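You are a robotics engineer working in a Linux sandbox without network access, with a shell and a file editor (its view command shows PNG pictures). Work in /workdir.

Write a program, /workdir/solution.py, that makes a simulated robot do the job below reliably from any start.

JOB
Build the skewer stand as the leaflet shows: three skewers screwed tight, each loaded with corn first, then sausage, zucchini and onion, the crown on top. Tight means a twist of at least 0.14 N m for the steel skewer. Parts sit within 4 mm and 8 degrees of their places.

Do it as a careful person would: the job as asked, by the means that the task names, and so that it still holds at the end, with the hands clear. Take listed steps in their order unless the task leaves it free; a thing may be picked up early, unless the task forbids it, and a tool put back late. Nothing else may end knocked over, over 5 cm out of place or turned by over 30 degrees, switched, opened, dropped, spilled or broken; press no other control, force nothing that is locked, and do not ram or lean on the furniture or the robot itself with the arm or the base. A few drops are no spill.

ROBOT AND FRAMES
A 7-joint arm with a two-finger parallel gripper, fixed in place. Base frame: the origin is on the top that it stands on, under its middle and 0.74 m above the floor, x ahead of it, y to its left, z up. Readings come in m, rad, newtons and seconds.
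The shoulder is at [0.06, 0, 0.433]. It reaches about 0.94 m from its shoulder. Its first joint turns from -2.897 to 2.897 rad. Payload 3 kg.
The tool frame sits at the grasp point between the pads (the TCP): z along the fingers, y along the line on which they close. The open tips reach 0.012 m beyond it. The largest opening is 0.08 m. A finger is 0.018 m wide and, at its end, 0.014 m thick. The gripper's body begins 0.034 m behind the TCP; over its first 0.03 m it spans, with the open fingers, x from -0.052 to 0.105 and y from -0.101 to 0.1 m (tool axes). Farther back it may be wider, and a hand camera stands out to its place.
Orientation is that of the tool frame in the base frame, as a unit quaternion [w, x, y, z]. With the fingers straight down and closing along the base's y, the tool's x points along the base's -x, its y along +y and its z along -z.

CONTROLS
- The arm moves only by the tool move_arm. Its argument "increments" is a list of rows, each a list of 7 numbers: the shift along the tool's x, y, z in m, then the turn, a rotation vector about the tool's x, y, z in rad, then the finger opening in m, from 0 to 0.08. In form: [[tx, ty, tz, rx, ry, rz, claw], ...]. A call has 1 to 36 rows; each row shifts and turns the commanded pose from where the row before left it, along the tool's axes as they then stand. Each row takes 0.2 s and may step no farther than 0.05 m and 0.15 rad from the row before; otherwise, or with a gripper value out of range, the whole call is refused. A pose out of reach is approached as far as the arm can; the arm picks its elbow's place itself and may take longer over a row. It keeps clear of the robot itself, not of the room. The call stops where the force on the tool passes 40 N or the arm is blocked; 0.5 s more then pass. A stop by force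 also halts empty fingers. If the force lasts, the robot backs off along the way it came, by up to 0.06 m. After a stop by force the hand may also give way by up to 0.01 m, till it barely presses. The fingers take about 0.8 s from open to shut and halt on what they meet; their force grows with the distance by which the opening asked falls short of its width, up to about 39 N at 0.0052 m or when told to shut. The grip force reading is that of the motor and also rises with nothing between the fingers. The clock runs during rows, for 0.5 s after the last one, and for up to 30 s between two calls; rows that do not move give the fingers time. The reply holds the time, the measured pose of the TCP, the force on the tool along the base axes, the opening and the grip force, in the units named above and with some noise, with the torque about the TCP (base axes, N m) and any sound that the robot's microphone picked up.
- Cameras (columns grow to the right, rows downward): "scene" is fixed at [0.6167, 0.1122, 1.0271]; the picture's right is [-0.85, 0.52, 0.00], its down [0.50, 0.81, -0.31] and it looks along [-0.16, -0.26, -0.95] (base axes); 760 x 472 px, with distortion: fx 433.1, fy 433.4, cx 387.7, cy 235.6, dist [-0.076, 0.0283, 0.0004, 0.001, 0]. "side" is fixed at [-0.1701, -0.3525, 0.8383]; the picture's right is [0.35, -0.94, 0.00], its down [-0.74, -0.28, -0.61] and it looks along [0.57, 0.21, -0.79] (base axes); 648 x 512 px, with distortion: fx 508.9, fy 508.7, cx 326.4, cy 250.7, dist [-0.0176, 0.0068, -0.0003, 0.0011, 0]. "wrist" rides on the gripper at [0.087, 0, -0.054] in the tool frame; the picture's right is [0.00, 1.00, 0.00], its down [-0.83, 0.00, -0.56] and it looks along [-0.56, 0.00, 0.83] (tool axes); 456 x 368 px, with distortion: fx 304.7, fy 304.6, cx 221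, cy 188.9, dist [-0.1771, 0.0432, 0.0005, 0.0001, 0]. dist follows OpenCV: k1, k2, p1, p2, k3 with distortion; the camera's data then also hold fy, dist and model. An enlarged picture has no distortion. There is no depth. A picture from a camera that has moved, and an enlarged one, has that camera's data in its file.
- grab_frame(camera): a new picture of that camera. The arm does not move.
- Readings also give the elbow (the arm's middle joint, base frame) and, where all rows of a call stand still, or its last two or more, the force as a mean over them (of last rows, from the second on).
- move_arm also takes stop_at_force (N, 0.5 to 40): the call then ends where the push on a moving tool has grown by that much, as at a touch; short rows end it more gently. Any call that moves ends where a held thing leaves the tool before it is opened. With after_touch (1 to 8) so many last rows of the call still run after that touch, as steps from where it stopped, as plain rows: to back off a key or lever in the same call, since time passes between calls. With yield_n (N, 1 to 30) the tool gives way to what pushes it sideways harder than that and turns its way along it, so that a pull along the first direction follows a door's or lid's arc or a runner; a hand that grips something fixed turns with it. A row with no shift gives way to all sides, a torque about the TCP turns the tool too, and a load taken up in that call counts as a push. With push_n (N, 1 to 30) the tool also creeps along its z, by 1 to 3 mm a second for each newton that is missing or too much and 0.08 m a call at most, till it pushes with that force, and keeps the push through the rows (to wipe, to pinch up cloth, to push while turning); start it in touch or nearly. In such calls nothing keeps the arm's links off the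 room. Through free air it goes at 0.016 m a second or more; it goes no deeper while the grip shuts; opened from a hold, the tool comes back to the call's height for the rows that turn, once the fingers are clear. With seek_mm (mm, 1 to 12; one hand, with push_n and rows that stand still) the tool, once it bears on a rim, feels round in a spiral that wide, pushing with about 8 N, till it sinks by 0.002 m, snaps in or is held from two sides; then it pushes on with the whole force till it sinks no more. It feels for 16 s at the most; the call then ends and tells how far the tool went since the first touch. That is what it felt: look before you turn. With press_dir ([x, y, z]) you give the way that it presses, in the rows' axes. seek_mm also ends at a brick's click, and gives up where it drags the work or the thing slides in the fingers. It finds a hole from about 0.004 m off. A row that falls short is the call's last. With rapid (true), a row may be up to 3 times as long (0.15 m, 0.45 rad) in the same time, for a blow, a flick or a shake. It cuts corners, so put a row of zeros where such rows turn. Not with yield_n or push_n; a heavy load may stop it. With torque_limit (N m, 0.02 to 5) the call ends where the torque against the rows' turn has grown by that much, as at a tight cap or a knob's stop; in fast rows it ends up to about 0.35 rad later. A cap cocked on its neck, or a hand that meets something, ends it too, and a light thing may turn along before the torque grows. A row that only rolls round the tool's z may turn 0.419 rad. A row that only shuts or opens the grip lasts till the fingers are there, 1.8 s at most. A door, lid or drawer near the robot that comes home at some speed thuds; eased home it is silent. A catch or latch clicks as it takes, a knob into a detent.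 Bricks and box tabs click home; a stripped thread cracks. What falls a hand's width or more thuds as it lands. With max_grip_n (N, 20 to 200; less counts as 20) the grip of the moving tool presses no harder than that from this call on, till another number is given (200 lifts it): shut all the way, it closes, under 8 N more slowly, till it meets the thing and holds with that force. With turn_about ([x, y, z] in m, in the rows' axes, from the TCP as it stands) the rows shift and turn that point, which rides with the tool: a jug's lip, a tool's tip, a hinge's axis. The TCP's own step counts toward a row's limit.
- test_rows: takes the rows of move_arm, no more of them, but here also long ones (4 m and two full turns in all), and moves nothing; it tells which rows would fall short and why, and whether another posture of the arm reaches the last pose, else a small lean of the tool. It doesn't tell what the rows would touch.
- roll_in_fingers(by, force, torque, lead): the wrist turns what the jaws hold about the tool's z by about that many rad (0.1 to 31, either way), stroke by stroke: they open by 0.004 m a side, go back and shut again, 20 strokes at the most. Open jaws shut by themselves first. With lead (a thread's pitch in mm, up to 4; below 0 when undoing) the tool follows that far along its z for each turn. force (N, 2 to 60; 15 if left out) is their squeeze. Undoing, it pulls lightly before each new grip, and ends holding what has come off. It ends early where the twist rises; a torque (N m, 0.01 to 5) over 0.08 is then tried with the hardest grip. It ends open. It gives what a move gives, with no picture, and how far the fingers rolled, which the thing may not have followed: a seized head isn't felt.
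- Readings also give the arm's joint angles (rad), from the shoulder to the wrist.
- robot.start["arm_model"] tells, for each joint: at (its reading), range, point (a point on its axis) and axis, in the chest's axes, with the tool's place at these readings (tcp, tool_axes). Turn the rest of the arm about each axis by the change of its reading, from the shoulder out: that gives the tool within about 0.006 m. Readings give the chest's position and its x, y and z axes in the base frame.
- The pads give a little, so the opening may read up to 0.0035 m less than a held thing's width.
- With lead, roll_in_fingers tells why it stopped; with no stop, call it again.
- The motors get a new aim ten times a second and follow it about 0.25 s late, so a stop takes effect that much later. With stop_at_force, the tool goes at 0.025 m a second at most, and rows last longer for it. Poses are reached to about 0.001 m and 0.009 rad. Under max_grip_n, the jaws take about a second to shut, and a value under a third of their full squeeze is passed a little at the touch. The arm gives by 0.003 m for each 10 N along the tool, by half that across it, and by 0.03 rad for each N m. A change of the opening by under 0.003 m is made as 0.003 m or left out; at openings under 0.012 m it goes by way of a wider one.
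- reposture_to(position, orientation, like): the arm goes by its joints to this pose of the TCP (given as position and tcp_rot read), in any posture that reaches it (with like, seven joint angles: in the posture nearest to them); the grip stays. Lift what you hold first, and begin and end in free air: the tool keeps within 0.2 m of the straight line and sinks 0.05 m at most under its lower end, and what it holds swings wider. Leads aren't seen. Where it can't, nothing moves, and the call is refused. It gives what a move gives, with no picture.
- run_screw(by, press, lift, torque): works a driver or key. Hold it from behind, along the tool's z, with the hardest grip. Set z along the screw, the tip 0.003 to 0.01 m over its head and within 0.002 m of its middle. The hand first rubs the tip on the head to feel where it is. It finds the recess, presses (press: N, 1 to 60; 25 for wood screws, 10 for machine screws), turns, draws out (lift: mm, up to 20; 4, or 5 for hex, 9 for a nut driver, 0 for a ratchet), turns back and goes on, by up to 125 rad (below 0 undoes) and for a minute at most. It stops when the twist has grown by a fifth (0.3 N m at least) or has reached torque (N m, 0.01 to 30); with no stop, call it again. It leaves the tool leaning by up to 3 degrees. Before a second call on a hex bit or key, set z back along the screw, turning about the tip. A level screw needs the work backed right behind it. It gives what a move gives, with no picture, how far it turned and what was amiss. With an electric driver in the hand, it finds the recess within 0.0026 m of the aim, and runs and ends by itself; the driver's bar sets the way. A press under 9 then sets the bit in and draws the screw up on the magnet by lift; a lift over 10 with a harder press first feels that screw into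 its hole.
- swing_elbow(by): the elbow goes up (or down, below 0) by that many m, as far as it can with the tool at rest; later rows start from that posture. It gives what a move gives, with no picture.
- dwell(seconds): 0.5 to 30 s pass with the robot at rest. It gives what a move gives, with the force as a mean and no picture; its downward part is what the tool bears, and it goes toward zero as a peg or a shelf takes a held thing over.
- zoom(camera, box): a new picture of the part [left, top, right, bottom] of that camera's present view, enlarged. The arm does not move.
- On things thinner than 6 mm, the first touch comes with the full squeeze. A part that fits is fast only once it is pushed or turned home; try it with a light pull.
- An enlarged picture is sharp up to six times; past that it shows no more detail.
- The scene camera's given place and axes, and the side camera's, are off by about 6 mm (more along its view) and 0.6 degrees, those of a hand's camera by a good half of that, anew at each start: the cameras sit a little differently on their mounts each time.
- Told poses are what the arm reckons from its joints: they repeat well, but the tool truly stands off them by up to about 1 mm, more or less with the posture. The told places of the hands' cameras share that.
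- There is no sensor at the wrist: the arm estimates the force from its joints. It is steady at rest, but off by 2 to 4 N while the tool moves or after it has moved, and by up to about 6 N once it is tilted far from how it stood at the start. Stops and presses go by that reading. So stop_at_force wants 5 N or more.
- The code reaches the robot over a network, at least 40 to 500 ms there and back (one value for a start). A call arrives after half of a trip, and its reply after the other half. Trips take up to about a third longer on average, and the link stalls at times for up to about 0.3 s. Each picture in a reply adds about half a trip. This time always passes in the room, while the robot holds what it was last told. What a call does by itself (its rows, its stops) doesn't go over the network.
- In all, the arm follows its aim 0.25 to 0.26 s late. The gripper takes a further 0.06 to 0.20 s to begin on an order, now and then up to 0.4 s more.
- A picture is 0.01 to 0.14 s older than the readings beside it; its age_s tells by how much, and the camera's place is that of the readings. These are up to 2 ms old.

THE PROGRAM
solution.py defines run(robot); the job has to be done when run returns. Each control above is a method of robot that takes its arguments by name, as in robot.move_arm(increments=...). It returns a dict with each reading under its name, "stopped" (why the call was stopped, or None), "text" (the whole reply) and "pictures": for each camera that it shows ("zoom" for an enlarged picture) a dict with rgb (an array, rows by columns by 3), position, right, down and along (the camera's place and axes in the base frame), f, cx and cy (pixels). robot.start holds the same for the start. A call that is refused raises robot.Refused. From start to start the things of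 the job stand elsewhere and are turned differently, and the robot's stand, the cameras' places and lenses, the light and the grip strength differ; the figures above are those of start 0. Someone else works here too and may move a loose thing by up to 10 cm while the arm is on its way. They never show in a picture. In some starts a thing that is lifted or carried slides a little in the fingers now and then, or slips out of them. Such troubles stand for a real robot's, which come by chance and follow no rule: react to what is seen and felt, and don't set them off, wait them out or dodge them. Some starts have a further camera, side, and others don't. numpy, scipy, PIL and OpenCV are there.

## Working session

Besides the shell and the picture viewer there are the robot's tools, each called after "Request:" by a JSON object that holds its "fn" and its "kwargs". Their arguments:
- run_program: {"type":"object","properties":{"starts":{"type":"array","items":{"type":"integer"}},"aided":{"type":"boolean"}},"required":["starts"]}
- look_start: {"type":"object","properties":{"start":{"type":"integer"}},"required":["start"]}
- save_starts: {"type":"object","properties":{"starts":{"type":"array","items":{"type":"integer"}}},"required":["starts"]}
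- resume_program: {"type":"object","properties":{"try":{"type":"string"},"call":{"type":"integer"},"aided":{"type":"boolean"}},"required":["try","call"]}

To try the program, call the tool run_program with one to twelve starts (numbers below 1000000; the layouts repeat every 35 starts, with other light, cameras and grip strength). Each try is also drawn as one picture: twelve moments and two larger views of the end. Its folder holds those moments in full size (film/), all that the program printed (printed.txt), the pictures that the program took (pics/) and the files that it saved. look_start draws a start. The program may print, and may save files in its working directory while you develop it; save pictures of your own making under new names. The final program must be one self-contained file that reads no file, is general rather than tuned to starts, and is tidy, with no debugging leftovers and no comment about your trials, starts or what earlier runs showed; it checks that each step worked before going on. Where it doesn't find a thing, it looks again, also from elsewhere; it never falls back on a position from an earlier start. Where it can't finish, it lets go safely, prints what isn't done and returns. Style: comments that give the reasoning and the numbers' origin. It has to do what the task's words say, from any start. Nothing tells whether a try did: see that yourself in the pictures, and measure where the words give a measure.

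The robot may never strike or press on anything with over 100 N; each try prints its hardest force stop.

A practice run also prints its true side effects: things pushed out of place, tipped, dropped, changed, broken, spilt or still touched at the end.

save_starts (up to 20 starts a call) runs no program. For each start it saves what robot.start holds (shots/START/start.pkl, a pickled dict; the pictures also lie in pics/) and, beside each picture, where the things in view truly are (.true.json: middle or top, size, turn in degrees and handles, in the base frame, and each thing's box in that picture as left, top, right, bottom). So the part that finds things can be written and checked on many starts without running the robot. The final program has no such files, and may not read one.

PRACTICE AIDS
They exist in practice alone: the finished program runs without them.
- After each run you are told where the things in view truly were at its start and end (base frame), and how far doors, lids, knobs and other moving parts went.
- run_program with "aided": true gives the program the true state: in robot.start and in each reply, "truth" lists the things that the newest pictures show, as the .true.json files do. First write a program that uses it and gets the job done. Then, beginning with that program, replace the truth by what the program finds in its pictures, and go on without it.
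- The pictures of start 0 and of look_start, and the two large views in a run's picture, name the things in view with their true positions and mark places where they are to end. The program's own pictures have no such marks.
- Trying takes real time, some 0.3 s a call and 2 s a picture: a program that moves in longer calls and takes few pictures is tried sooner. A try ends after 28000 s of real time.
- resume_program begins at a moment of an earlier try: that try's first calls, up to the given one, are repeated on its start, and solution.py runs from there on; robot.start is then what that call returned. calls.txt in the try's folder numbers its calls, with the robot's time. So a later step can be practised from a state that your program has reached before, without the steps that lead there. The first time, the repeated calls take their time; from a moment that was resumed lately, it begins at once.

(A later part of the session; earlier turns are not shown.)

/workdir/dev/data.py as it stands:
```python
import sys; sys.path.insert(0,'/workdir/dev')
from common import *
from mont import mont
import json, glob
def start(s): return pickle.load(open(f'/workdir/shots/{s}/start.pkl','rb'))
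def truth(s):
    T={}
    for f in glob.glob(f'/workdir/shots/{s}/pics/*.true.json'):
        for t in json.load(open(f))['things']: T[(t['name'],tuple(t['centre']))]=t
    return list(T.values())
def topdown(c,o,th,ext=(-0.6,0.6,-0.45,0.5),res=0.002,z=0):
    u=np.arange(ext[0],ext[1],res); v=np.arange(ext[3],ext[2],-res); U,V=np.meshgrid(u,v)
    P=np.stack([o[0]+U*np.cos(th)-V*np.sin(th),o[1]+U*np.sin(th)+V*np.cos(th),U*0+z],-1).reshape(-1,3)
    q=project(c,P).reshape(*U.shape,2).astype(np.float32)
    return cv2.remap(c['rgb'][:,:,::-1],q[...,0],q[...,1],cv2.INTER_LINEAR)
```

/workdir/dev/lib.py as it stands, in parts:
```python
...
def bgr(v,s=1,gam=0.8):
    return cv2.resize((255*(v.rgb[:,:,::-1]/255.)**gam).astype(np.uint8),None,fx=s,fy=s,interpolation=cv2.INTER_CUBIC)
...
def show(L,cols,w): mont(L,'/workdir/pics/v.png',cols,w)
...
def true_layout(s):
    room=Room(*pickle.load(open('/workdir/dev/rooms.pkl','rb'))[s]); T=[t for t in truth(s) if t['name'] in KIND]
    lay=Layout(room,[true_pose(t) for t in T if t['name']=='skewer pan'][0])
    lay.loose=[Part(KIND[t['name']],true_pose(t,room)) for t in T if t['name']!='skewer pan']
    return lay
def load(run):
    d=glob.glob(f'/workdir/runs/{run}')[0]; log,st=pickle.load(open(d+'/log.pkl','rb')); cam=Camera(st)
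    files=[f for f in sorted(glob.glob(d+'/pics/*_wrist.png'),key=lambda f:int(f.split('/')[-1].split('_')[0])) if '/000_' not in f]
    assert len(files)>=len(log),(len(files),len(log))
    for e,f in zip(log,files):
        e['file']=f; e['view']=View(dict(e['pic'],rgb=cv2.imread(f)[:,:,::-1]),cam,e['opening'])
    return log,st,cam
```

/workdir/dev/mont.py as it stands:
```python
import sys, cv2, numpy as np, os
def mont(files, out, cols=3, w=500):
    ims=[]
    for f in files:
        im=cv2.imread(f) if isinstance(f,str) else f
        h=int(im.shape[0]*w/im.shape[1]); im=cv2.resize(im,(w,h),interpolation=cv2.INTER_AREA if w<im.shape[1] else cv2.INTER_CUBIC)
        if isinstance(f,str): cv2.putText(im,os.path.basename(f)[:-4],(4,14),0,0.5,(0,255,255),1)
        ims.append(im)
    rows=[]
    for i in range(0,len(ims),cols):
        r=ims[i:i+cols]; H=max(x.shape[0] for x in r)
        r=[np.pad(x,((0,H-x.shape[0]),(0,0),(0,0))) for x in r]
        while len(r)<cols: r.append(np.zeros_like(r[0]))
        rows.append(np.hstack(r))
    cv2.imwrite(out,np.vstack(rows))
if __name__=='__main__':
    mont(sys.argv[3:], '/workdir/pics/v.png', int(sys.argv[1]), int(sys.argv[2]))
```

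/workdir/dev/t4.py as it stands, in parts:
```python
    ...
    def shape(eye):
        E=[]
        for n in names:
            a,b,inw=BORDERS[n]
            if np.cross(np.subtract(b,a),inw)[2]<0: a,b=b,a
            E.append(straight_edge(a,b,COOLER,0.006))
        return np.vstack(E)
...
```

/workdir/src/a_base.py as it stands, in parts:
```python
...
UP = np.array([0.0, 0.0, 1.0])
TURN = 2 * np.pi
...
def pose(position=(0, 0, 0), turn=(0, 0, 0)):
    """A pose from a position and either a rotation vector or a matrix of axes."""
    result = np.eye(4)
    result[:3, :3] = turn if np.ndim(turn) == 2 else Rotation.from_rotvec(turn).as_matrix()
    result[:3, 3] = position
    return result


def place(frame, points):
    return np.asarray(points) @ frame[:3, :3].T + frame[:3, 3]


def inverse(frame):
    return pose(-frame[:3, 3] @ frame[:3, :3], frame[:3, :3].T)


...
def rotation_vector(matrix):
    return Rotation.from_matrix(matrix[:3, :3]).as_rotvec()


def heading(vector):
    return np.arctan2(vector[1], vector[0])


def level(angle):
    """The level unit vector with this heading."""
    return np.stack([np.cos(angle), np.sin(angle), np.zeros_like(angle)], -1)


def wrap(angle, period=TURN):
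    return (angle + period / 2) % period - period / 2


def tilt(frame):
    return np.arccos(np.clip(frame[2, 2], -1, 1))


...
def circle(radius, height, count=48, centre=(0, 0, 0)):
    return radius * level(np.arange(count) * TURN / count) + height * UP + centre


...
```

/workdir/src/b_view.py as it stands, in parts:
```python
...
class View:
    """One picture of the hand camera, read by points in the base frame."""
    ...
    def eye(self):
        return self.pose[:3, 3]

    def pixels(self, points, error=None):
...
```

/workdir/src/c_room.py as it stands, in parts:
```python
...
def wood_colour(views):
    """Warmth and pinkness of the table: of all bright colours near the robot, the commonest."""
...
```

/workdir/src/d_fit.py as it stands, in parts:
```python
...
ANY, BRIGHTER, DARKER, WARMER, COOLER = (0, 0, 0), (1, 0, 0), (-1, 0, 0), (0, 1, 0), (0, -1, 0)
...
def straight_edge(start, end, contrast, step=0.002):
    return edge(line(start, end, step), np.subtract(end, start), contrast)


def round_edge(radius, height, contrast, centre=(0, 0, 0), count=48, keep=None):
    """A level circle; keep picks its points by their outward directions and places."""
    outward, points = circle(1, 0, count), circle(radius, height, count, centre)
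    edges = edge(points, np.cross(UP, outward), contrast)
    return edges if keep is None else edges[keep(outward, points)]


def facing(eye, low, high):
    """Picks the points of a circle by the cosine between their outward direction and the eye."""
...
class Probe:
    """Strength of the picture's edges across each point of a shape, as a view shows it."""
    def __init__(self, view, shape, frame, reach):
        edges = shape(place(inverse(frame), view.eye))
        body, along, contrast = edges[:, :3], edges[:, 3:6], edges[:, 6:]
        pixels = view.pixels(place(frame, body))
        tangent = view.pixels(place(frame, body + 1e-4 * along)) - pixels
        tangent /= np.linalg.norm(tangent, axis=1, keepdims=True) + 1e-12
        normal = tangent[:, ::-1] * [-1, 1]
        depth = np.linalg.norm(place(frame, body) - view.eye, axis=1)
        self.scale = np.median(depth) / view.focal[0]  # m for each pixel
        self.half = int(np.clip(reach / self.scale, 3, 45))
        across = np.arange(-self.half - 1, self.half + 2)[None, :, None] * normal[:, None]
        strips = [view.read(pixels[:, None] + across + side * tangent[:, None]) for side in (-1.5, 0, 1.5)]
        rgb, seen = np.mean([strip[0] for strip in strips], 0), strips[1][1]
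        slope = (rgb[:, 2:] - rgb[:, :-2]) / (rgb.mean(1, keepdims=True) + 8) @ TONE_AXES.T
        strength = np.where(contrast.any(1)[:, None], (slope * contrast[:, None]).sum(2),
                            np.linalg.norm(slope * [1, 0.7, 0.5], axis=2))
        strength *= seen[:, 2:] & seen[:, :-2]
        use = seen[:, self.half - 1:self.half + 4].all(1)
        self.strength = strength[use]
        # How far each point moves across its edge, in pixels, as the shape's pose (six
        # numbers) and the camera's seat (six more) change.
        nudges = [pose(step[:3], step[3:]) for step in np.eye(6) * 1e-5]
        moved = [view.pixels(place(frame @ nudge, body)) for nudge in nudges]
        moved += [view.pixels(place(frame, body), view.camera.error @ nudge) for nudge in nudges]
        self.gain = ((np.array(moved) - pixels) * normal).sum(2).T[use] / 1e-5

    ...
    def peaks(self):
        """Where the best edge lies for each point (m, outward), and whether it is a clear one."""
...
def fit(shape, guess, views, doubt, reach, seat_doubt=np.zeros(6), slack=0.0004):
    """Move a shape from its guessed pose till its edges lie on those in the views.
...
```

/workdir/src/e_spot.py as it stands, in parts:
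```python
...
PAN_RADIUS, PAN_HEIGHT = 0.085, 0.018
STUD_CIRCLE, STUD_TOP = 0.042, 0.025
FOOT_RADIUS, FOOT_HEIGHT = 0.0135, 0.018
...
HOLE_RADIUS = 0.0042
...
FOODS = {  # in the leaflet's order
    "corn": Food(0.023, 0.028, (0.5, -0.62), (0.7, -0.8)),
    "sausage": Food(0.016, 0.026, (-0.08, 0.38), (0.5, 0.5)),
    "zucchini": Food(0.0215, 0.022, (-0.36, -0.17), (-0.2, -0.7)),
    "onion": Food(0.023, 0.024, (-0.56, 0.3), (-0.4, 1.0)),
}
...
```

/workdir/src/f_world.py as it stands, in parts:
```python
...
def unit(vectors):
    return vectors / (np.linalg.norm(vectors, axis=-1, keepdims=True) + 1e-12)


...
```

View /workdir/pics/v.png

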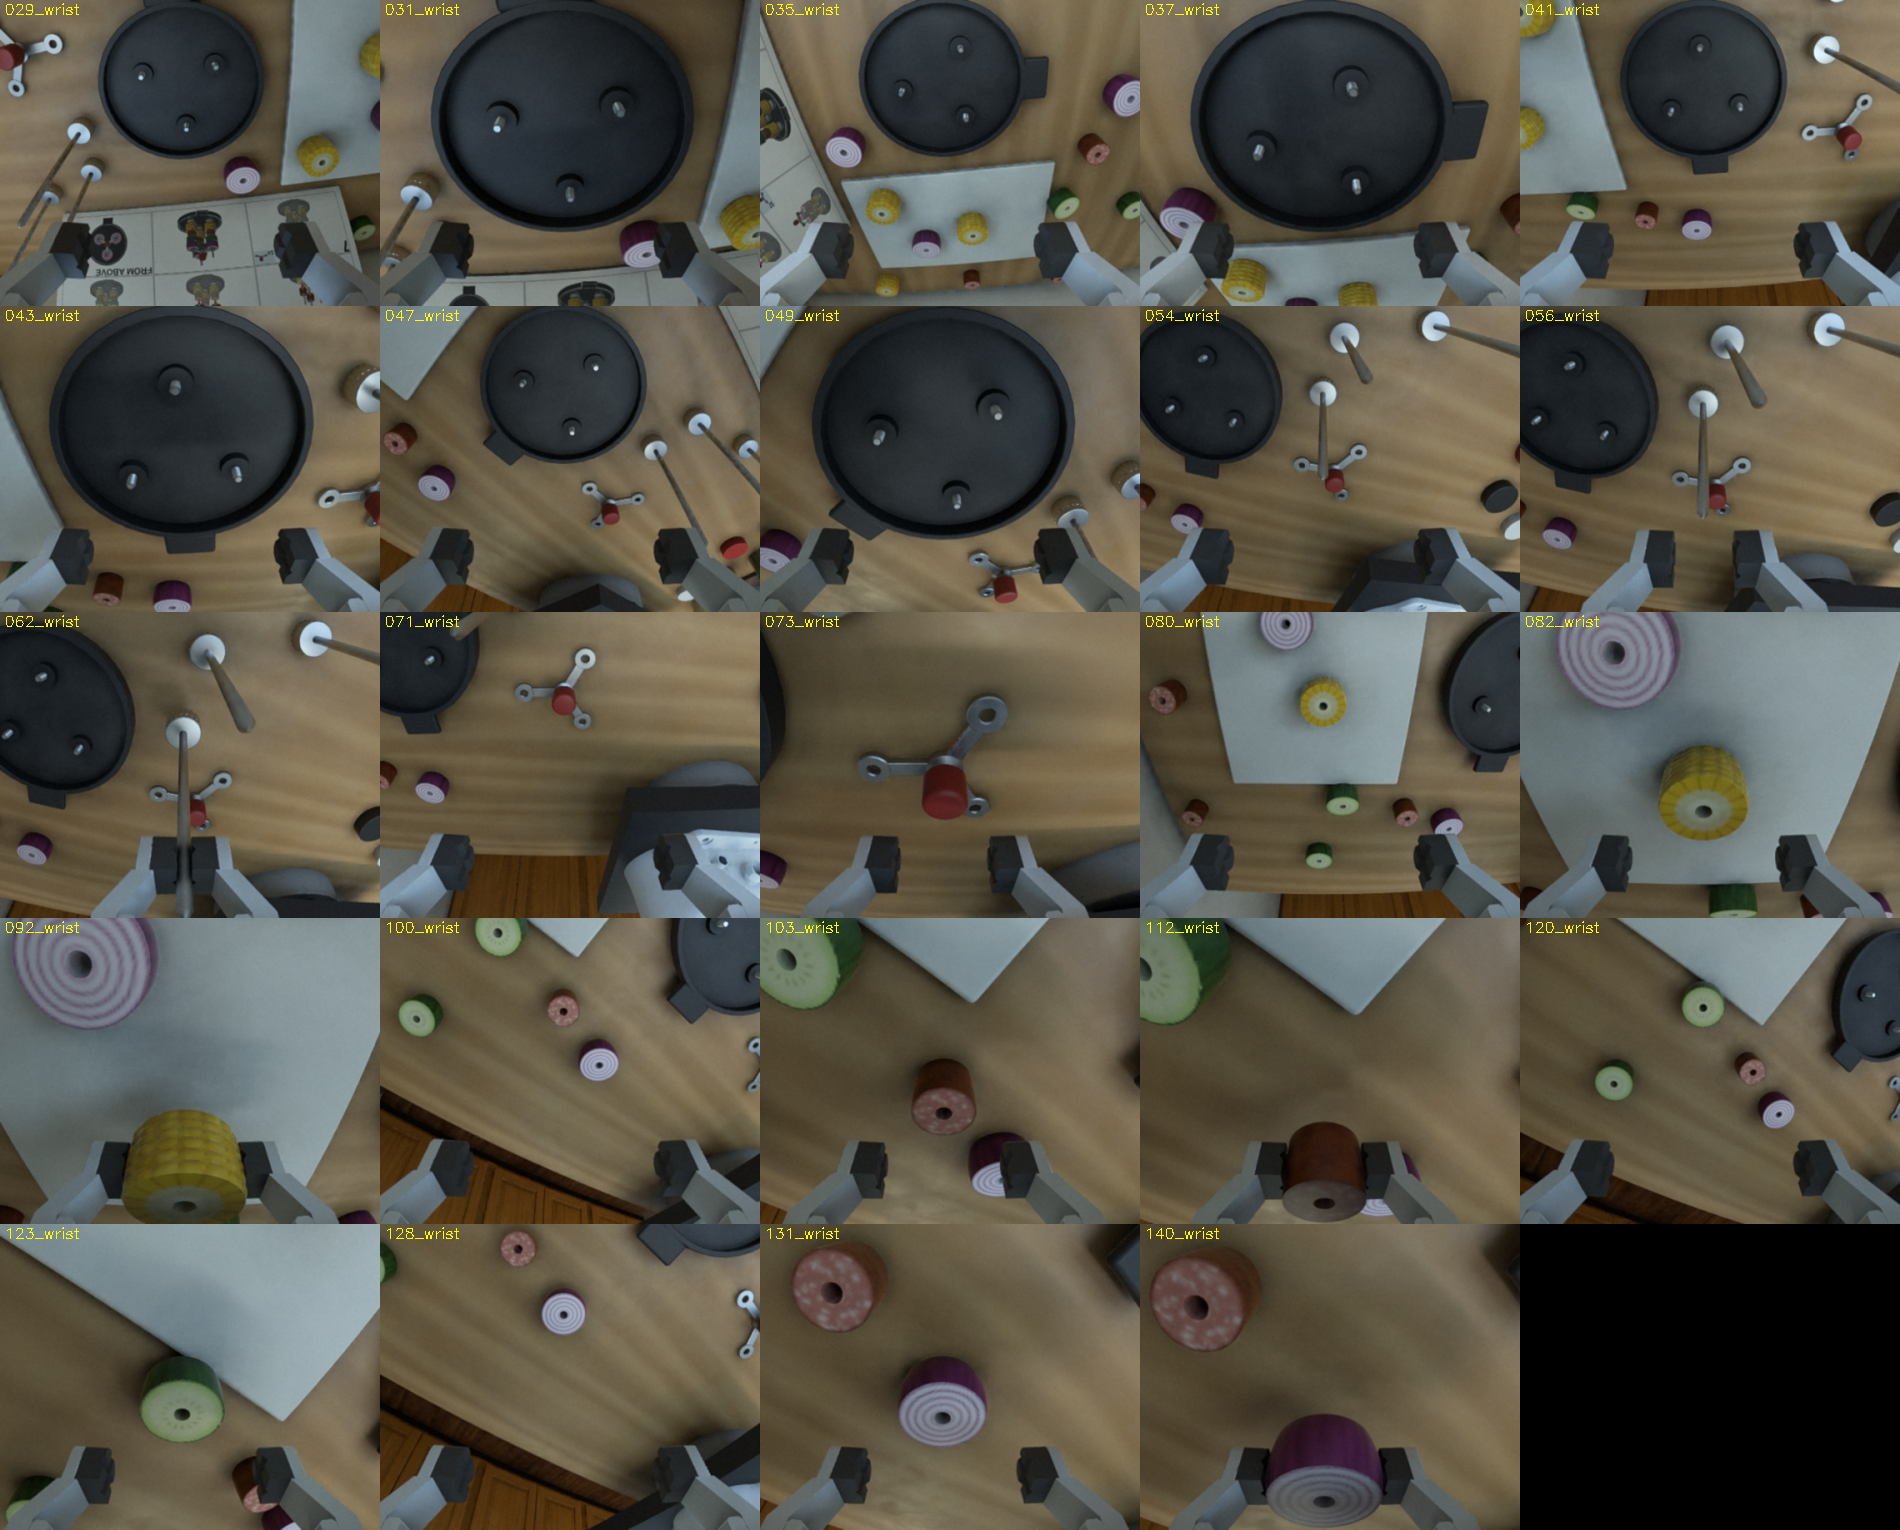

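```bash
cd /workdir && python3 - <<'E'
import sys; sys.path.insert(0,'/workdir/dev')
from lib import *
L=[]
def crop(v,P,size):
    q=v.pixels(P); h=size*v.focal[0]/np.linalg.norm(P-v.eye)/2
    M=np.array([[2*h/470,0,q[0]-h],[0,2*h/470,q[1]-h]]); return cv2.warpAffine(bgr(v,1,0.6),M,(470,470),flags=cv2.INTER_CUBIC|cv2.WARP_INVERSE_MAP)
for s in (26,19):
    log,st,cam=load(f'016_start{s}'); lay=true_layout(s)
    for e in log:
        v=e['view']; v.rgb=cv2.imread(e['file'])[:,:,::-1].astype(np.float32)
        if e['tag']=='near' and e['kind']=='crown': L.append(crop(v,place(e['frame'],(0,0,0.012)),0.125))
        if e['tag']=='near' and e['kind']=='skewer': L.append(crop(v,place(e['frame'],(0,0,0.012)),0.07)); L.append(crop(v,place(e['frame'],(0,0,0.145)),0.05))
    v=[e['view'] for e in log if e['tag']=='pan low'][1]; L.append(crop(v,place(lay.pan,(0.07,0,0.012)),0.11))
show(L,4,470)
E
```

```text
(no output)
```

View /workdir/pics/v.png

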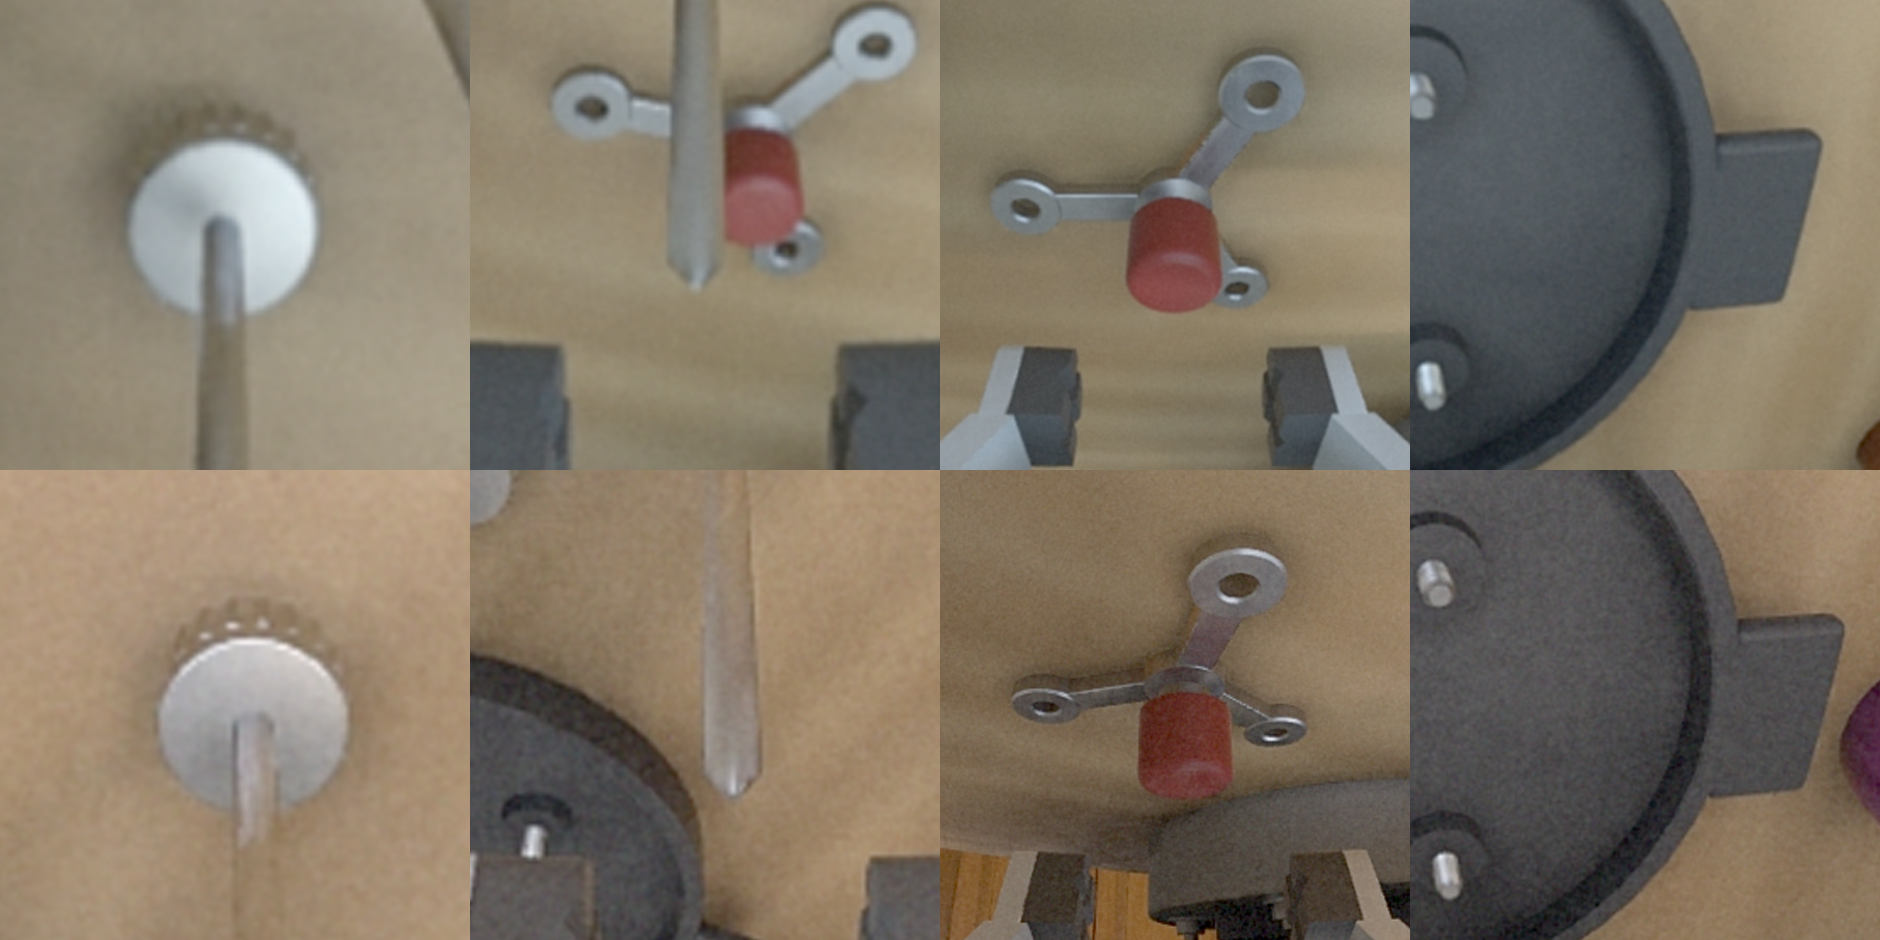

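```bash
cd /workdir && cat > src/e_tshapes.py <<'E'


def pan_shape(eye):
    """The dark pan's outline against the table: its rim and the handle that is flush with it."""
    contrast = np.add(BRIGHTER, 0.5 * np.array(WARMER))

    def beside_handle(low, high):
        return lambda outward, points: facing(eye, low, high)(outward, points) & (outward[:, 0] < 0.95)

    edges = [round_edge(PAN_RADIUS, PAN_HEIGHT, contrast, count=120, keep=beside_handle(-1, 0)),
             round_edge(PAN_RADIUS, 0.0, contrast, count=120, keep=beside_handle(0.1, 1))]
    for start, end in (((0.087, -HANDLE_SIDE), (HANDLE_END - 0.003, -HANDLE_SIDE)),
                       ((HANDLE_END - 0.003, HANDLE_SIDE), (0.087, HANDLE_SIDE)),
                       ((HANDLE_END, -0.016), (HANDLE_END, 0.016))):
        along = np.subtract(end, start)
        side_in_sight = (eye[:2] - start) @ [along[1], -along[0]] > 0
        height = HANDLE_UNDERSIDE if side_in_sight else PAN_HEIGHT
        edges.append(straight_edge((*start, height), (*end, height), contrast, 0.001 if along[0] else 0.004))
    return np.vstack(edges)
E
sed -i 's/^STUD_CIRCLE, STUD_TOP = 0.042, 0.025/HANDLE_END, HANDLE_SIDE, HANDLE_UNDERSIDE = 0.108, 0.02, 0.012\n&/' src/e_spot.py
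cat >> dev/lib.py <<'E'
def offsets(shape,frame,v,reach=0.002):
    """rows: body xyz, along xyz, outward offset (m), clear, for the points in view"""
    E=shape(place(inverse(frame),v.eye)); tagged=[]
    p=Probe(v,shape,frame,reach); o,c=p.peaks()
    return np.c_[E[p.use,:6],o,c]
E
sed -i 's/        self.strength = strength\[use\]/        self.strength, self.use = strength[use], use/' src/d_fit.py
cat > dev/t15.py <<'E'
from lib import *
import lib
A=[]
for s in (26,5,19,24,1):
    log,st,cam=load(f'016_start{s}'); lay=true_layout(s); cam.wood=wood_colour([e['view'] for e in log[:7]])
    V=[e['view'] for e in log if e['tag'].startswith('pan')]
    f=fit(pan_shape,lay.pan,V,(0.003,0.003,0,0,0,0.03),0.012,seat_doubt=(0.003,0.003,0.004,0.006,0.006,0.006))
    f=fit(pan_shape,f.pose,V,(0.001,0.001,0,0,0,0.01),0.003,seat_doubt=(0.002,0.002,0.002,0.004,0.004,0.004))
    d=inverse(lay.pan)@f.pose
    print(s,len(V),round(f.support,2),'pan-true',(d[:2,3]*1e3).round(1),round(np.degrees(heading(d[:3,0])),1),'seat',(cam.error[:3,3]*1e3).round(1),(rotation_vector(cam.error)*1e3).round(1))
    o=[]
    for e in log:
        if e['tag'].startswith('pan'):
            g=fit(pan_shape,f.pose,[e['view']],(0.001,0.001,0,0,0,0.01),0.003); d=inverse(f.pose)@g.pose; o.append(f'{d[0,3]*1e3:.1f},{d[1,3]*1e3:.1f},{heading(d[:3,0])*42:.1f}')
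            r=offsets(pan_shape,g.pose,e['view']); eye=place(inverse(g.pose),e['view'].eye); 
            n=unit(np.cross(r[:,3:6],UP)); sight=eye-r[:,:3]; A.append(np.c_[r,(n*sight).sum(1)/sight[:,2],np.full(len(r),e['tag']=='pan')])
    print('   ',' | '.join(o))
A=np.vstack(A); A=A[A[:,7]>0.5]; rad=np.hypot(A[:,0],A[:,1])
for name,k in (('rim',abs(rad-PAN_RADIUS)<1e-6),('side',abs(abs(A[:,1])-HANDLE_SIDE)<1e-7),('end',abs(A[:,0]-HANDLE_END)<1e-7)):
    for hi in (0,1):
        print(name,'high' if hi else 'low',[(round(t,1),int(m.sum()),round(float(np.median(A[m,6]))*1e3,2)) for t in np.arange(-1.4,0.9,0.2).tolist() for m in [k&(A[:,9]==hi)&(abs(A[:,8]-t-0.1)<0.1)] if m.sum()>10])
E
python3 dev/t15.py
```

```text
26 8 0.85 pan-true [ 0.1 -0.2] -1.0 seat [-0.4  1.1 -1.7] [-7.9  6.1  3.1]
    0.1,0.0,0.0 | 0.0,-0.1,0.0 | 0.0,-0.1,0.0 | -0.1,-0.0,0.2 | -0.1,0.0,-0.1 | 0.1,0.1,-0.0 | -0.0,0.0,-0.0 | 0.1,-0.1,0.0
5 8 0.81 pan-true [1.1 0.3] -0.6 seat [2.3 1.4 0.3] [-2.2  6.8  2.8]
    0.1,-0.2,-0.0 | -0.1,0.4,-0.0 | -0.1,-0.0,0.0 | 0.1,0.1,0.1 | -0.1,-0.0,-0.1 | 0.0,0.0,-0.0 | 0.1,-0.2,0.1 | -0.1,0.2,-0.0
19 8 0.82 pan-true [ 0.3 -0.3] -0.9 seat [-2.5 -1.5  0.5] [-0.3  0.6  0.1]
    0.1,-0.2,0.0 | 0.1,0.2,-0.0 | 0.1,-0.4,0.0 | -0.1,0.1,0.1 | -0.0,-0.1,-0.1 | 0.0,0.1,-0.0 | -0.2,-0.4,0.0 | 0.1,0.4,0.3
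24 8 0.86 pan-true [-0.3  0.1] 0.6 seat [ 1.1  0.  -7. ] [-3.7 -1.  -1.2]
    -0.0,-0.0,0.1 | -0.1,0.1,-0.0 | -0.2,-0.1,0.0 | 0.2,-0.0,0.0 | -0.0,0.1,0.1 | -0.1,0.2,0.1 | -0.2,-0.2,-0.1 | 0.1,-0.2,-0.2
1 8 0.82 pan-true [-0.1  0.3] 1.0 seat [-1.7  0.3  9.9] [-4.6  0.2  1.6]
    0.1,0.1,0.0 | -0.0,0.0,-0.2 | 0.1,0.1,0.1 | -0.1,-0.3,0.1 | 0.1,0.1,0.1 | -0.1,-0.1,-0.1 | 0.1,-0.0,0.0 | -0.2,-0.0,-0.1
rim low [(-1.4, 228, 0.09), (-1.2, 255, 0.07), (-1.0, 223, 0.0), (-0.8, 212, -0.04), (-0.6, 217, -0.05), (-0.4, 246, 0.01), (-0.2, 311, 0.04), (-0.0, 13, -0.0)]
rim high [(-1.0, 13, -0.04), (-0.8, 459, 0.01), (-0.6, 464, -0.03), (-0.4, 403, -0.04), (-0.2, 482, -0.02)]
side low [(-1.0, 19, -0.03), (-0.8, 38, 0.64), (-0.6, 59, 0.01), (-0.4, 27, -0.03), (-0.2, 56, 0.03), (0.2, 55, -0.02), (0.4, 19, 0.01), (0.6, 19, 0.02)]
side high [(-0.6, 56, 0.13), (-0.4, 77, 0.17), (-0.2, 83, 0.08), (-0.0, 93, 0.02), (0.2, 38, -0.02)]
end low [(-0.8, 25, -0.66)]
end high [(-1.0, 14, -0.47), (-0.8, 64, -0.66), (-0.6, 23, -0.6), (-0.4, 18, -0.64)]
```

```bash
cd /workdir && sed -i 's/HANDLE_END, HANDLE_SIDE, HANDLE_UNDERSIDE = 0.108,/HANDLE_END, HANDLE_SIDE, HANDLE_UNDERSIDE = 0.1074,/' src/e_spot.py && cat >> dev/lib.py <<'E'
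def calibrated(run,s):
    log,st,cam=load(run); lay=true_layout(s); cam.wood=wood_colour([e['view'] for e in log[:7]])
    V=[e['view'] for e in log if e['tag'].startswith('pan')]
    f=fit(pan_shape,lay.pan,V,(0.003,0.003,0,0,0,0.03),0.012,seat_doubt=(0.003,0.003,0.007,0.006,0.006,0.006))
    f=fit(pan_shape,f.pose,V,(0.001,0.001,0,0,0,0.01),0.003,seat_doubt=(0.002,0.002,0.002,0.004,0.004,0.004))
    cam.doubt=0.002
    for e in log: e['view']=View(dict(e['pic'],rgb=cv2.imread(e['file'])[:,:,::-1]),cam,e['opening'])
    return log,cam,f.pose
def crop(v,P,size,pts=None,n=380,gam=0.7):
    q=v.pixels(P); h=size*v.focal[0]/np.linalg.norm(P-v.eye)/2; k=2*h/n
    M=np.array([[k,0,q[0]-h],[0,k,q[1]-h]]); im=cv2.warpAffine(bgr(v,1,gam),M,(n,n),flags=cv2.INTER_CUBIC|cv2.WARP_INVERSE_MAP)
    if pts is not None:
        for p in (v.pixels(pts)-q+h)/k: cv2.circle(im,tuple(np.round(p).astype(int).clip(-999,999)),1,(0,0,255),-1)
    return im
def drawn(v,shape,frame,size,z=0.012,**k): return crop(v,place(frame,(0,0,z)),size,place(frame,shape(place(inverse(frame),v.eye))[:,:3]),**k)
E
cat > dev/t16.py <<'E'
from lib import *
D={s:calibrated(f'016_start{s}',s) for s in (26,5,19,24,1)}
# studs
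for s,(log,cam,pan) in D.items():
    V=[e['view'] for e in log if e['tag']=='pan low']; o=[]
    for k in range(3):
        g=pan@pose(STUD_CIRCLE*level(np.pi+k*TURN/3))
        def sh(eye): return np.vstack([round_edge(0.003,STUD_TOP,DARKER,count=24,keep=facing(eye,-1,0.0)),round_edge(0.0125,0.008,BRIGHTER,count=48,keep=facing(eye,0.2,1))[:0]])
        f=fit(sh,g,V,(0.001,0.001,0.001,0,0,0),0.002); d=place(inverse(pan),f.pose[:3,3]); o.append(f'r{np.hypot(*d[:2])*1e3:.2f} a{wrap(heading(d)-np.pi-k*TURN/3)*42:.2f} z{d[2]*1e3:.1f}')
    print(s,o)
# radial profiles of slices
L=[]
for kind,F in FOODS.items():
    prof=[]
    for s,(log,cam,pan) in D.items():
        E=[e for e in log if e.get('kind')==kind and e['tag'] in('hover','near')]
        if len(E)<2 or tilt(E[0]['frame'])>0.05: continue
        V=[e['view'] for e in E]
        sh=lambda eye: round_edge(HOLE_RADIUS,F.height,BRIGHTER,count=32)
        f=fit(sh,E[0]['frame'],V,(0.001,0.001,0.001,0,0,0),0.002); d=inverse(E[0]['frame'])@f.pose
        g=f.pose; v=V[1]
        def best(z,keep,rs):
            out=[]
            for r in rs:
                p=Probe(v,lambda eye: round_edge(r,z,ANY,count=72,keep=facing(eye,*keep)),g,0.0005); out.append(p.strength[:,p.half].mean())
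            out=np.array(out); pk=[(round(rs[i]*1e3,1),round(float(out[i]),2)) for i in range(1,len(rs)-1) if out[i]>max(out[i-1],out[i+1],0.07)]
            return ' '.join(f'{a}:{b}' for a,b in sorted(sorted(pk,key=lambda x:-x[1])[:3]))
        rs=np.arange(0.003,0.027,0.0001).tolist()
        print(kind,s,(d[:3,3]*1e3).round(1),'far',best(F.height,(-1,-0.1),rs),'| near',best(F.height,(0.2,1),rs),'| bottom',best(0,(0.3,1),rs[110:]))
        if s in (26,19): L.append(crop(v,place(g,(0,0,0.012)),0.07,place(g,np.vstack([circle(F.radius,0),circle(F.radius,F.height),circle(HOLE_RADIUS,F.height,16)]))))
show(L,4,380)
E
python3 dev/t16.py
```

```text
26 ['r42.50 a-0.55 z-2.9', 'r42.21 a-0.62 z-2.9', 'r42.42 a-0.64 z-2.8']
5 ['r42.27 a0.02 z-2.8', 'r42.14 a0.77 z-2.6', 'r41.41 a0.51 z-1.7']
19 ['r42.39 a-0.61 z-2.8', 'r42.06 a-0.40 z-2.9', 'r42.54 a-0.55 z-2.9']
24 ['r42.63 a-0.81 z-3.0', 'r42.07 a-0.58 z-2.7', 'r42.77 a-0.53 z-3.0']
1 ['r42.64 a0.83 z-2.7', 'r42.54 a0.62 z-2.7', 'r42.20 a0.56 z-2.7']
corn 26 [ 0.1 -0.1 -0.4] far 4.0:0.42 14.1:0.33 21.0:0.54 | near 3.9:0.73 14.2:0.34 21.2:0.2 | bottom 15.3:0.1 16.6:0.09 21.1:0.4
corn 5 [-0.6  0.1 -1. ] far 3.9:0.26 14.2:0.33 21.2:0.3 | near 4.1:0.5 14.6:0.33 21.5:0.15 | bottom 14.2:0.1 16.8:0.09 21.8:0.3
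sausage 26 [-0.   0.2 -0.3] far 3.9:0.58 14.6:0.16 16.1:0.16 | near 3.9:0.83 16.0:0.39 | bottom 15.8:0.6
sausage 5 [-0.2  0.3 -1.3] far 3.9:0.34 14.6:0.12 16.1:0.33 | near 4.0:0.5 15.2:0.23 18.4:0.09 | bottom 16.0:0.5
sausage 19 [ 0.3  0.4 -1. ] far 4.0:0.83 16.0:0.38 18.9:0.09 | near 4.1:1.03 16.1:0.38 17.6:0.11 | bottom 16.1:0.56 18.3:0.09
zucchini 5 [-0.7 -0.  -1. ] far 3.9:0.34 20.6:0.3 | near 4.0:0.57 21.3:0.43 | bottom 21.4:0.46
zucchini 19 [ 0.7 -0.3 -0.9] far 4.0:0.56 20.3:0.25 21.7:0.22 | near 4.0:0.94 21.3:0.57 23.5:0.1 | bottom 16.7:0.08 17.2:0.08 21.4:0.61
zucchini 24 [-0.3 -0.6 -0.7] far 4.0:0.35 17.5:0.08 20.6:0.41 | near 4.1:0.67 20.9:0.55 23.0:0.07 | bottom 18.1:0.07 18.7:0.07 21.3:0.6
onion 26 [-0.3  0.6 -0.5] far 3.9:0.45 16.2:0.12 21.0:0.24 | near 4.0:0.71 16.4:0.14 22.0:0.56 | bottom 18.7:0.09 21.7:0.29 24.1:0.08
onion 5 [-0.5  0.7 -1.2] far 3.8:0.26 16.3:0.11 21.9:0.32 | near 4.0:0.48 16.7:0.12 22.0:0.38 | bottom 21.7:0.17
onion 19 [ 0.7 -0.1 -0.4] far 4.0:0.27 16.3:0.16 21.4:0.35 | near 4.1:0.58 18.2:0.15 21.8:0.64 | bottom 15.8:0.09 16.8:0.09 21.6:0.39
onion 24 [ 0.1  0.4 -0.6] far 4.0:0.7 18.2:0.14 21.2:0.39 | near 4.0:0.79 16.3:0.14 21.9:0.79 | bottom 21.7:0.27 23.7:0.14 24.0:0.14
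```

View /workdir/pics/v.png

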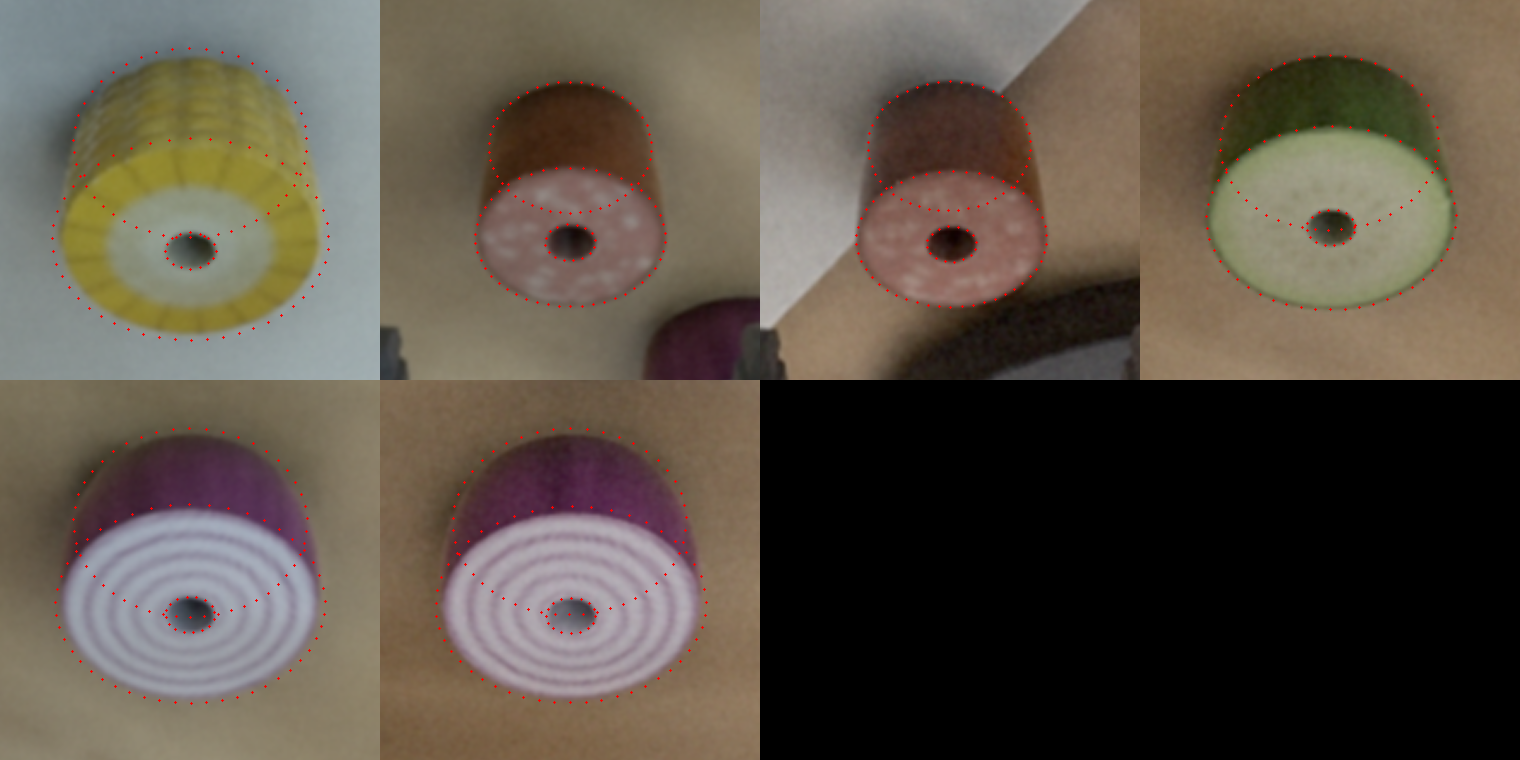

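```bash
cd /workdir && cat > dev/t17.py <<'E'
from lib import *
L=[]
for s in (26,1,24):
    log,cam,pan=calibrated(f'016_start{s}',s)
    V=[e['view'] for e in log if e['tag']=='pan low']; v=V[1]
    for k in range(3):
        g=pan@pose(STUD_CIRCLE*level(np.pi+k*TURN/3))
        L.append(crop(v,place(g,(0,0,0.016)),0.045,place(g,np.vstack([circle(0.003,0.025,12),circle(0.0125,0.014,24)])),gam=0.5))
    L.append(crop(v,place(pan,(0.095,0,0.016)),0.07,place(pan,pan_shape(place(inverse(pan),v.eye))[::2,:3]),gam=0.5))
show(L,4,380)
E
python3 dev/t17.py
```

```text
(no output)
```

View /workdir/pics/v.png

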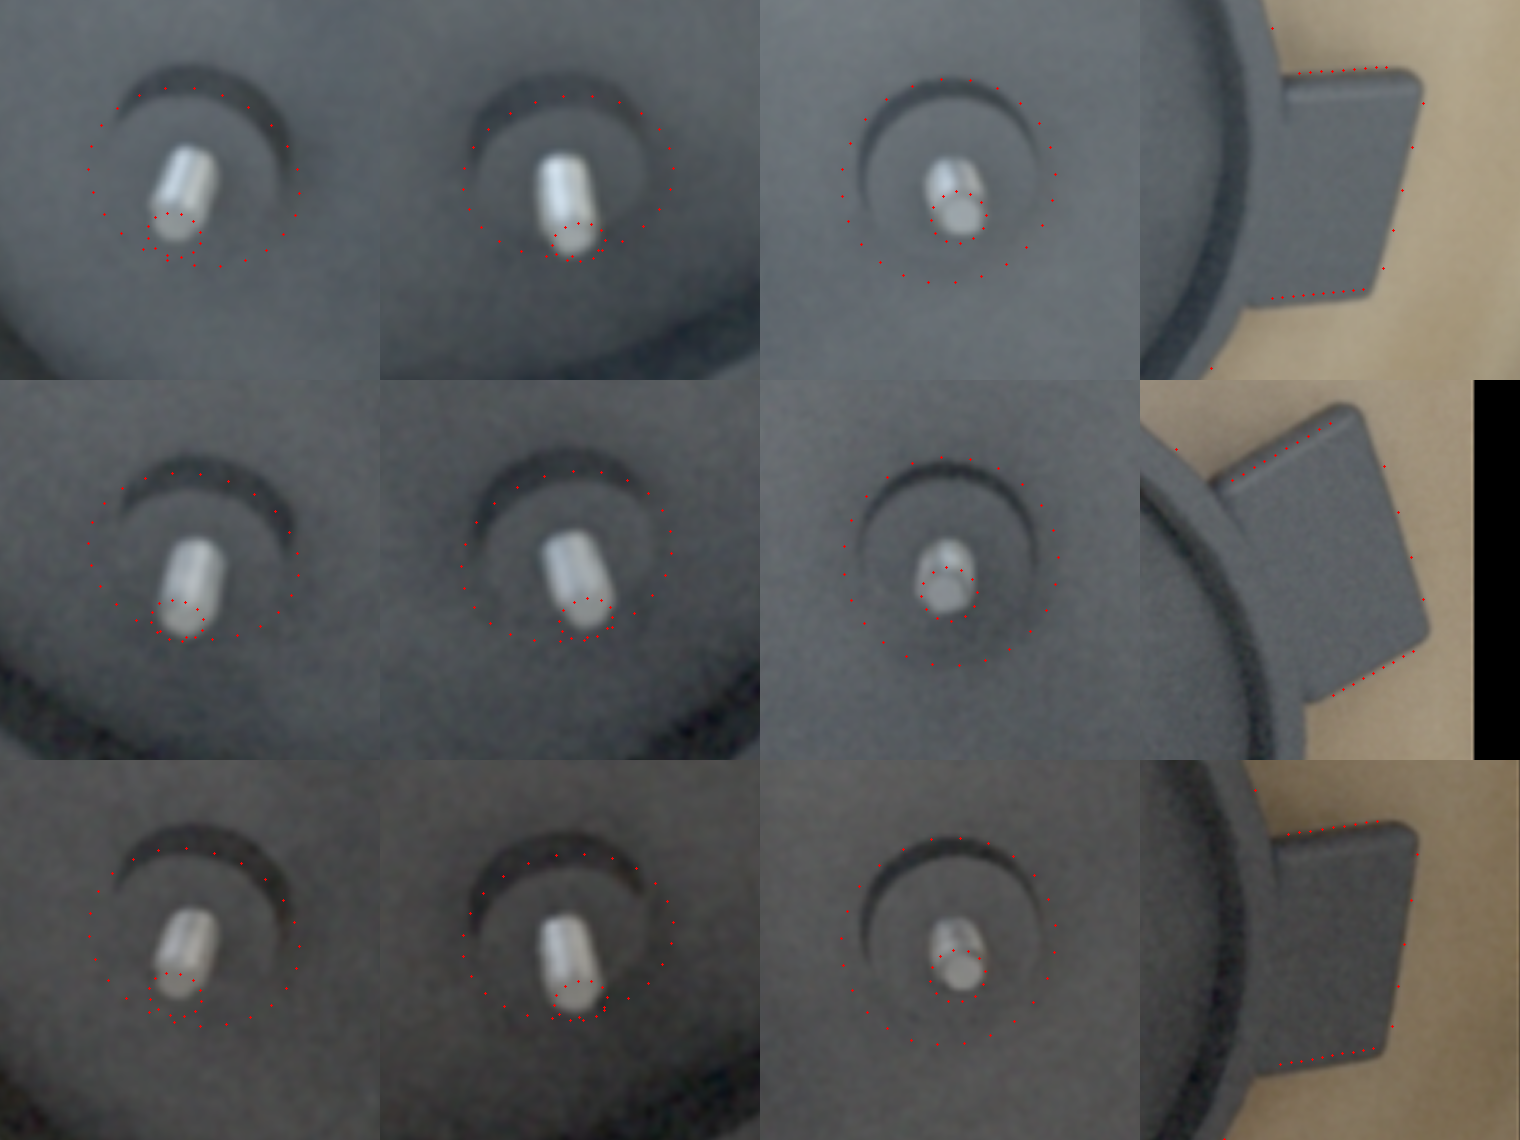

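```bash
cd /workdir && cat > dev/t18.py <<'E'
from lib import *
def sides(eye,centre,r,z0,z1,contrast,step=0.001):
    d=(eye-centre)*[1,1,0]; a=heading(d); b=np.arccos(r/np.linalg.norm(d)) if np.linalg.norm(d)>r else None
    if b is None: return np.zeros((0,9))
    return np.vstack([straight_edge(centre+r*level(a+b)+z0*UP,centre+r*level(a+b)+z1*UP,contrast,step),straight_edge(centre+r*level(a-b)+z1*UP,centre+r*level(a-b)+z0*UP,contrast,step)])
def studs(eye): return np.vstack([sides(eye,STUD_CIRCLE*level(np.pi+k*TURN/3),0.0032,0.016,0.022,DARKER,0.0005) for k in range(3)])
A=[]
for s in (26,5,19,24,1):
    log,cam,pan=calibrated(f'016_start{s}',s); lay=true_layout(s)
    V=[e['view'] for e in log if e['tag']=='pan low']
    f=fit(studs,pan,V,(0.001,0.001,0,0,0,0.02),0.002); d=inverse(pan)@f.pose
    r=np.vstack([offsets(studs,f.pose,v) for v in V])
    print(s,round(f.support,2),(d[:2,3]*1e3).round(2),round(np.degrees(heading(d[:3,0])),2),'vs truth',round(np.degrees(heading((inverse(lay.pan)@f.pose)[:3,0])),2),'r off',round(np.median(r[r[:,7]>0.5,6])*1e3,2))
    g=pan@pose(turn=heading(d[:3,0])*UP)
    def hs(eye): return np.vstack([straight_edge((0.088,-0.02,0.018),(0.104,-0.02,0.018),(1,0.5,0),0.001),straight_edge((0.104,0.02,0.018),(0.088,0.02,0.018),(1,0.5,0),0.001)])
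    for e in log:
        if e['tag'].startswith('pan'):
            r=offsets(hs,g,e['view'],0.007); eye=place(inverse(g),e['view'].eye)
            for sd in (-1,1):
                k=(r[:,1]*sd>0)&(r[:,7]>0.5)
                if k.sum()>8: A.append(((eye[1]-sd*0.02)*sd/(eye[2]-0.018),sd,np.median(r[k,6])*1e3,e['tag']=='pan'))
A=np.array(sorted(A)); print([tuple(np.round(a,2).tolist()) for a in A[:,:3]])
E
python3 dev/t18.py
```

```text
26 0.76 [ 0.04 -0.06] -0.91 vs truth -0.24 r off -0.21
5 0.76 [-0.08  0.17] 0.71 vs truth 0.13 r off -0.11
19 0.77 [-0.02  0.12] -0.89 vs truth -0.11 r off -0.22
24 0.72 [0.21 0.07] -0.89 vs truth -0.24 r off -0.37
1 0.87 [ 0.01 -0.05] 0.79 vs truth 0.16 r off -0.11
[(-0.8, -1.0, 0.72), (-0.78, -1.0, 0.67), (-0.75, -1.0, 0.77), (-0.68, -1.0, 1.01), (-0.64, 1.0, 1.16), (-0.61, 1.0, 0.81), (-0.6, 1.0, 0.68), (-0.55, 1.0, 1.03), (-0.53, -1.0, 0.93), (-0.53, 1.0, 1.12), (-0.53, 1.0, 0.9), (-0.5, -1.0, 1.24), (-0.44, -1.0, 1.63), (-0.43, -1.0, 1.39), (-0.42, -1.0, 1.49), (-0.37, 1.0, 1.38), (-0.36, -1.0, 1.17), (-0.35, 1.0, 1.01), (-0.33, 1.0, 1.35), (-0.33, 1.0, 1.0), (-0.3, 1.0, 1.12), (-0.29, -1.0, 1.39), (-0.29, 1.0, 1.86), (-0.26, -1.0, 1.11), (-0.22, -1.0, 1.43), (-0.2, 1.0, 1.74), (-0.2, -1.0, 1.47), (-0.18, -1.0, 1.4), (-0.13, -1.0, 1.63), (-0.12, 1.0, 1.8), (-0.11, -1.0, 1.68), (-0.1, -1.0, 1.98), (-0.1, 1.0, 1.78), (-0.06, 1.0, 2.08), (-0.06, 1.0, 1.77), (-0.05, 1.0, 1.84), (-0.03, 1.0, 2.08), (0.03, -1.0, 1.88), (0.05, -1.0, 1.96), (0.1, 1.0, 2.57), (0.13, 1.0, 2.66), (0.14, -1.0, 2.3), (0.17, -1.0, 2.63), (0.17, -1.0, 2.89), (0.18, 1.0, 2.69), (0.19, -1.0, 2.96), (0.2, 1.0, 3.44), (0.24, 1.0, 3.37), (0.25, -1.0, 2.65), (0.26, 1.0, 3.16), (0.26, 1.0, 3.37), (0.27, 1.0, 2.98), (0.32, -1.0, 3.36), (0.34, -1.0, 2.85), (0.36, 1.0, 3.96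), (0.37, -1.0, 3.34), (0.46, 1.0, 4.5), (0.49, 1.0, 4.55), (0.5, 1.0, 4.71), (0.66, -1.0, 4.67)]
```

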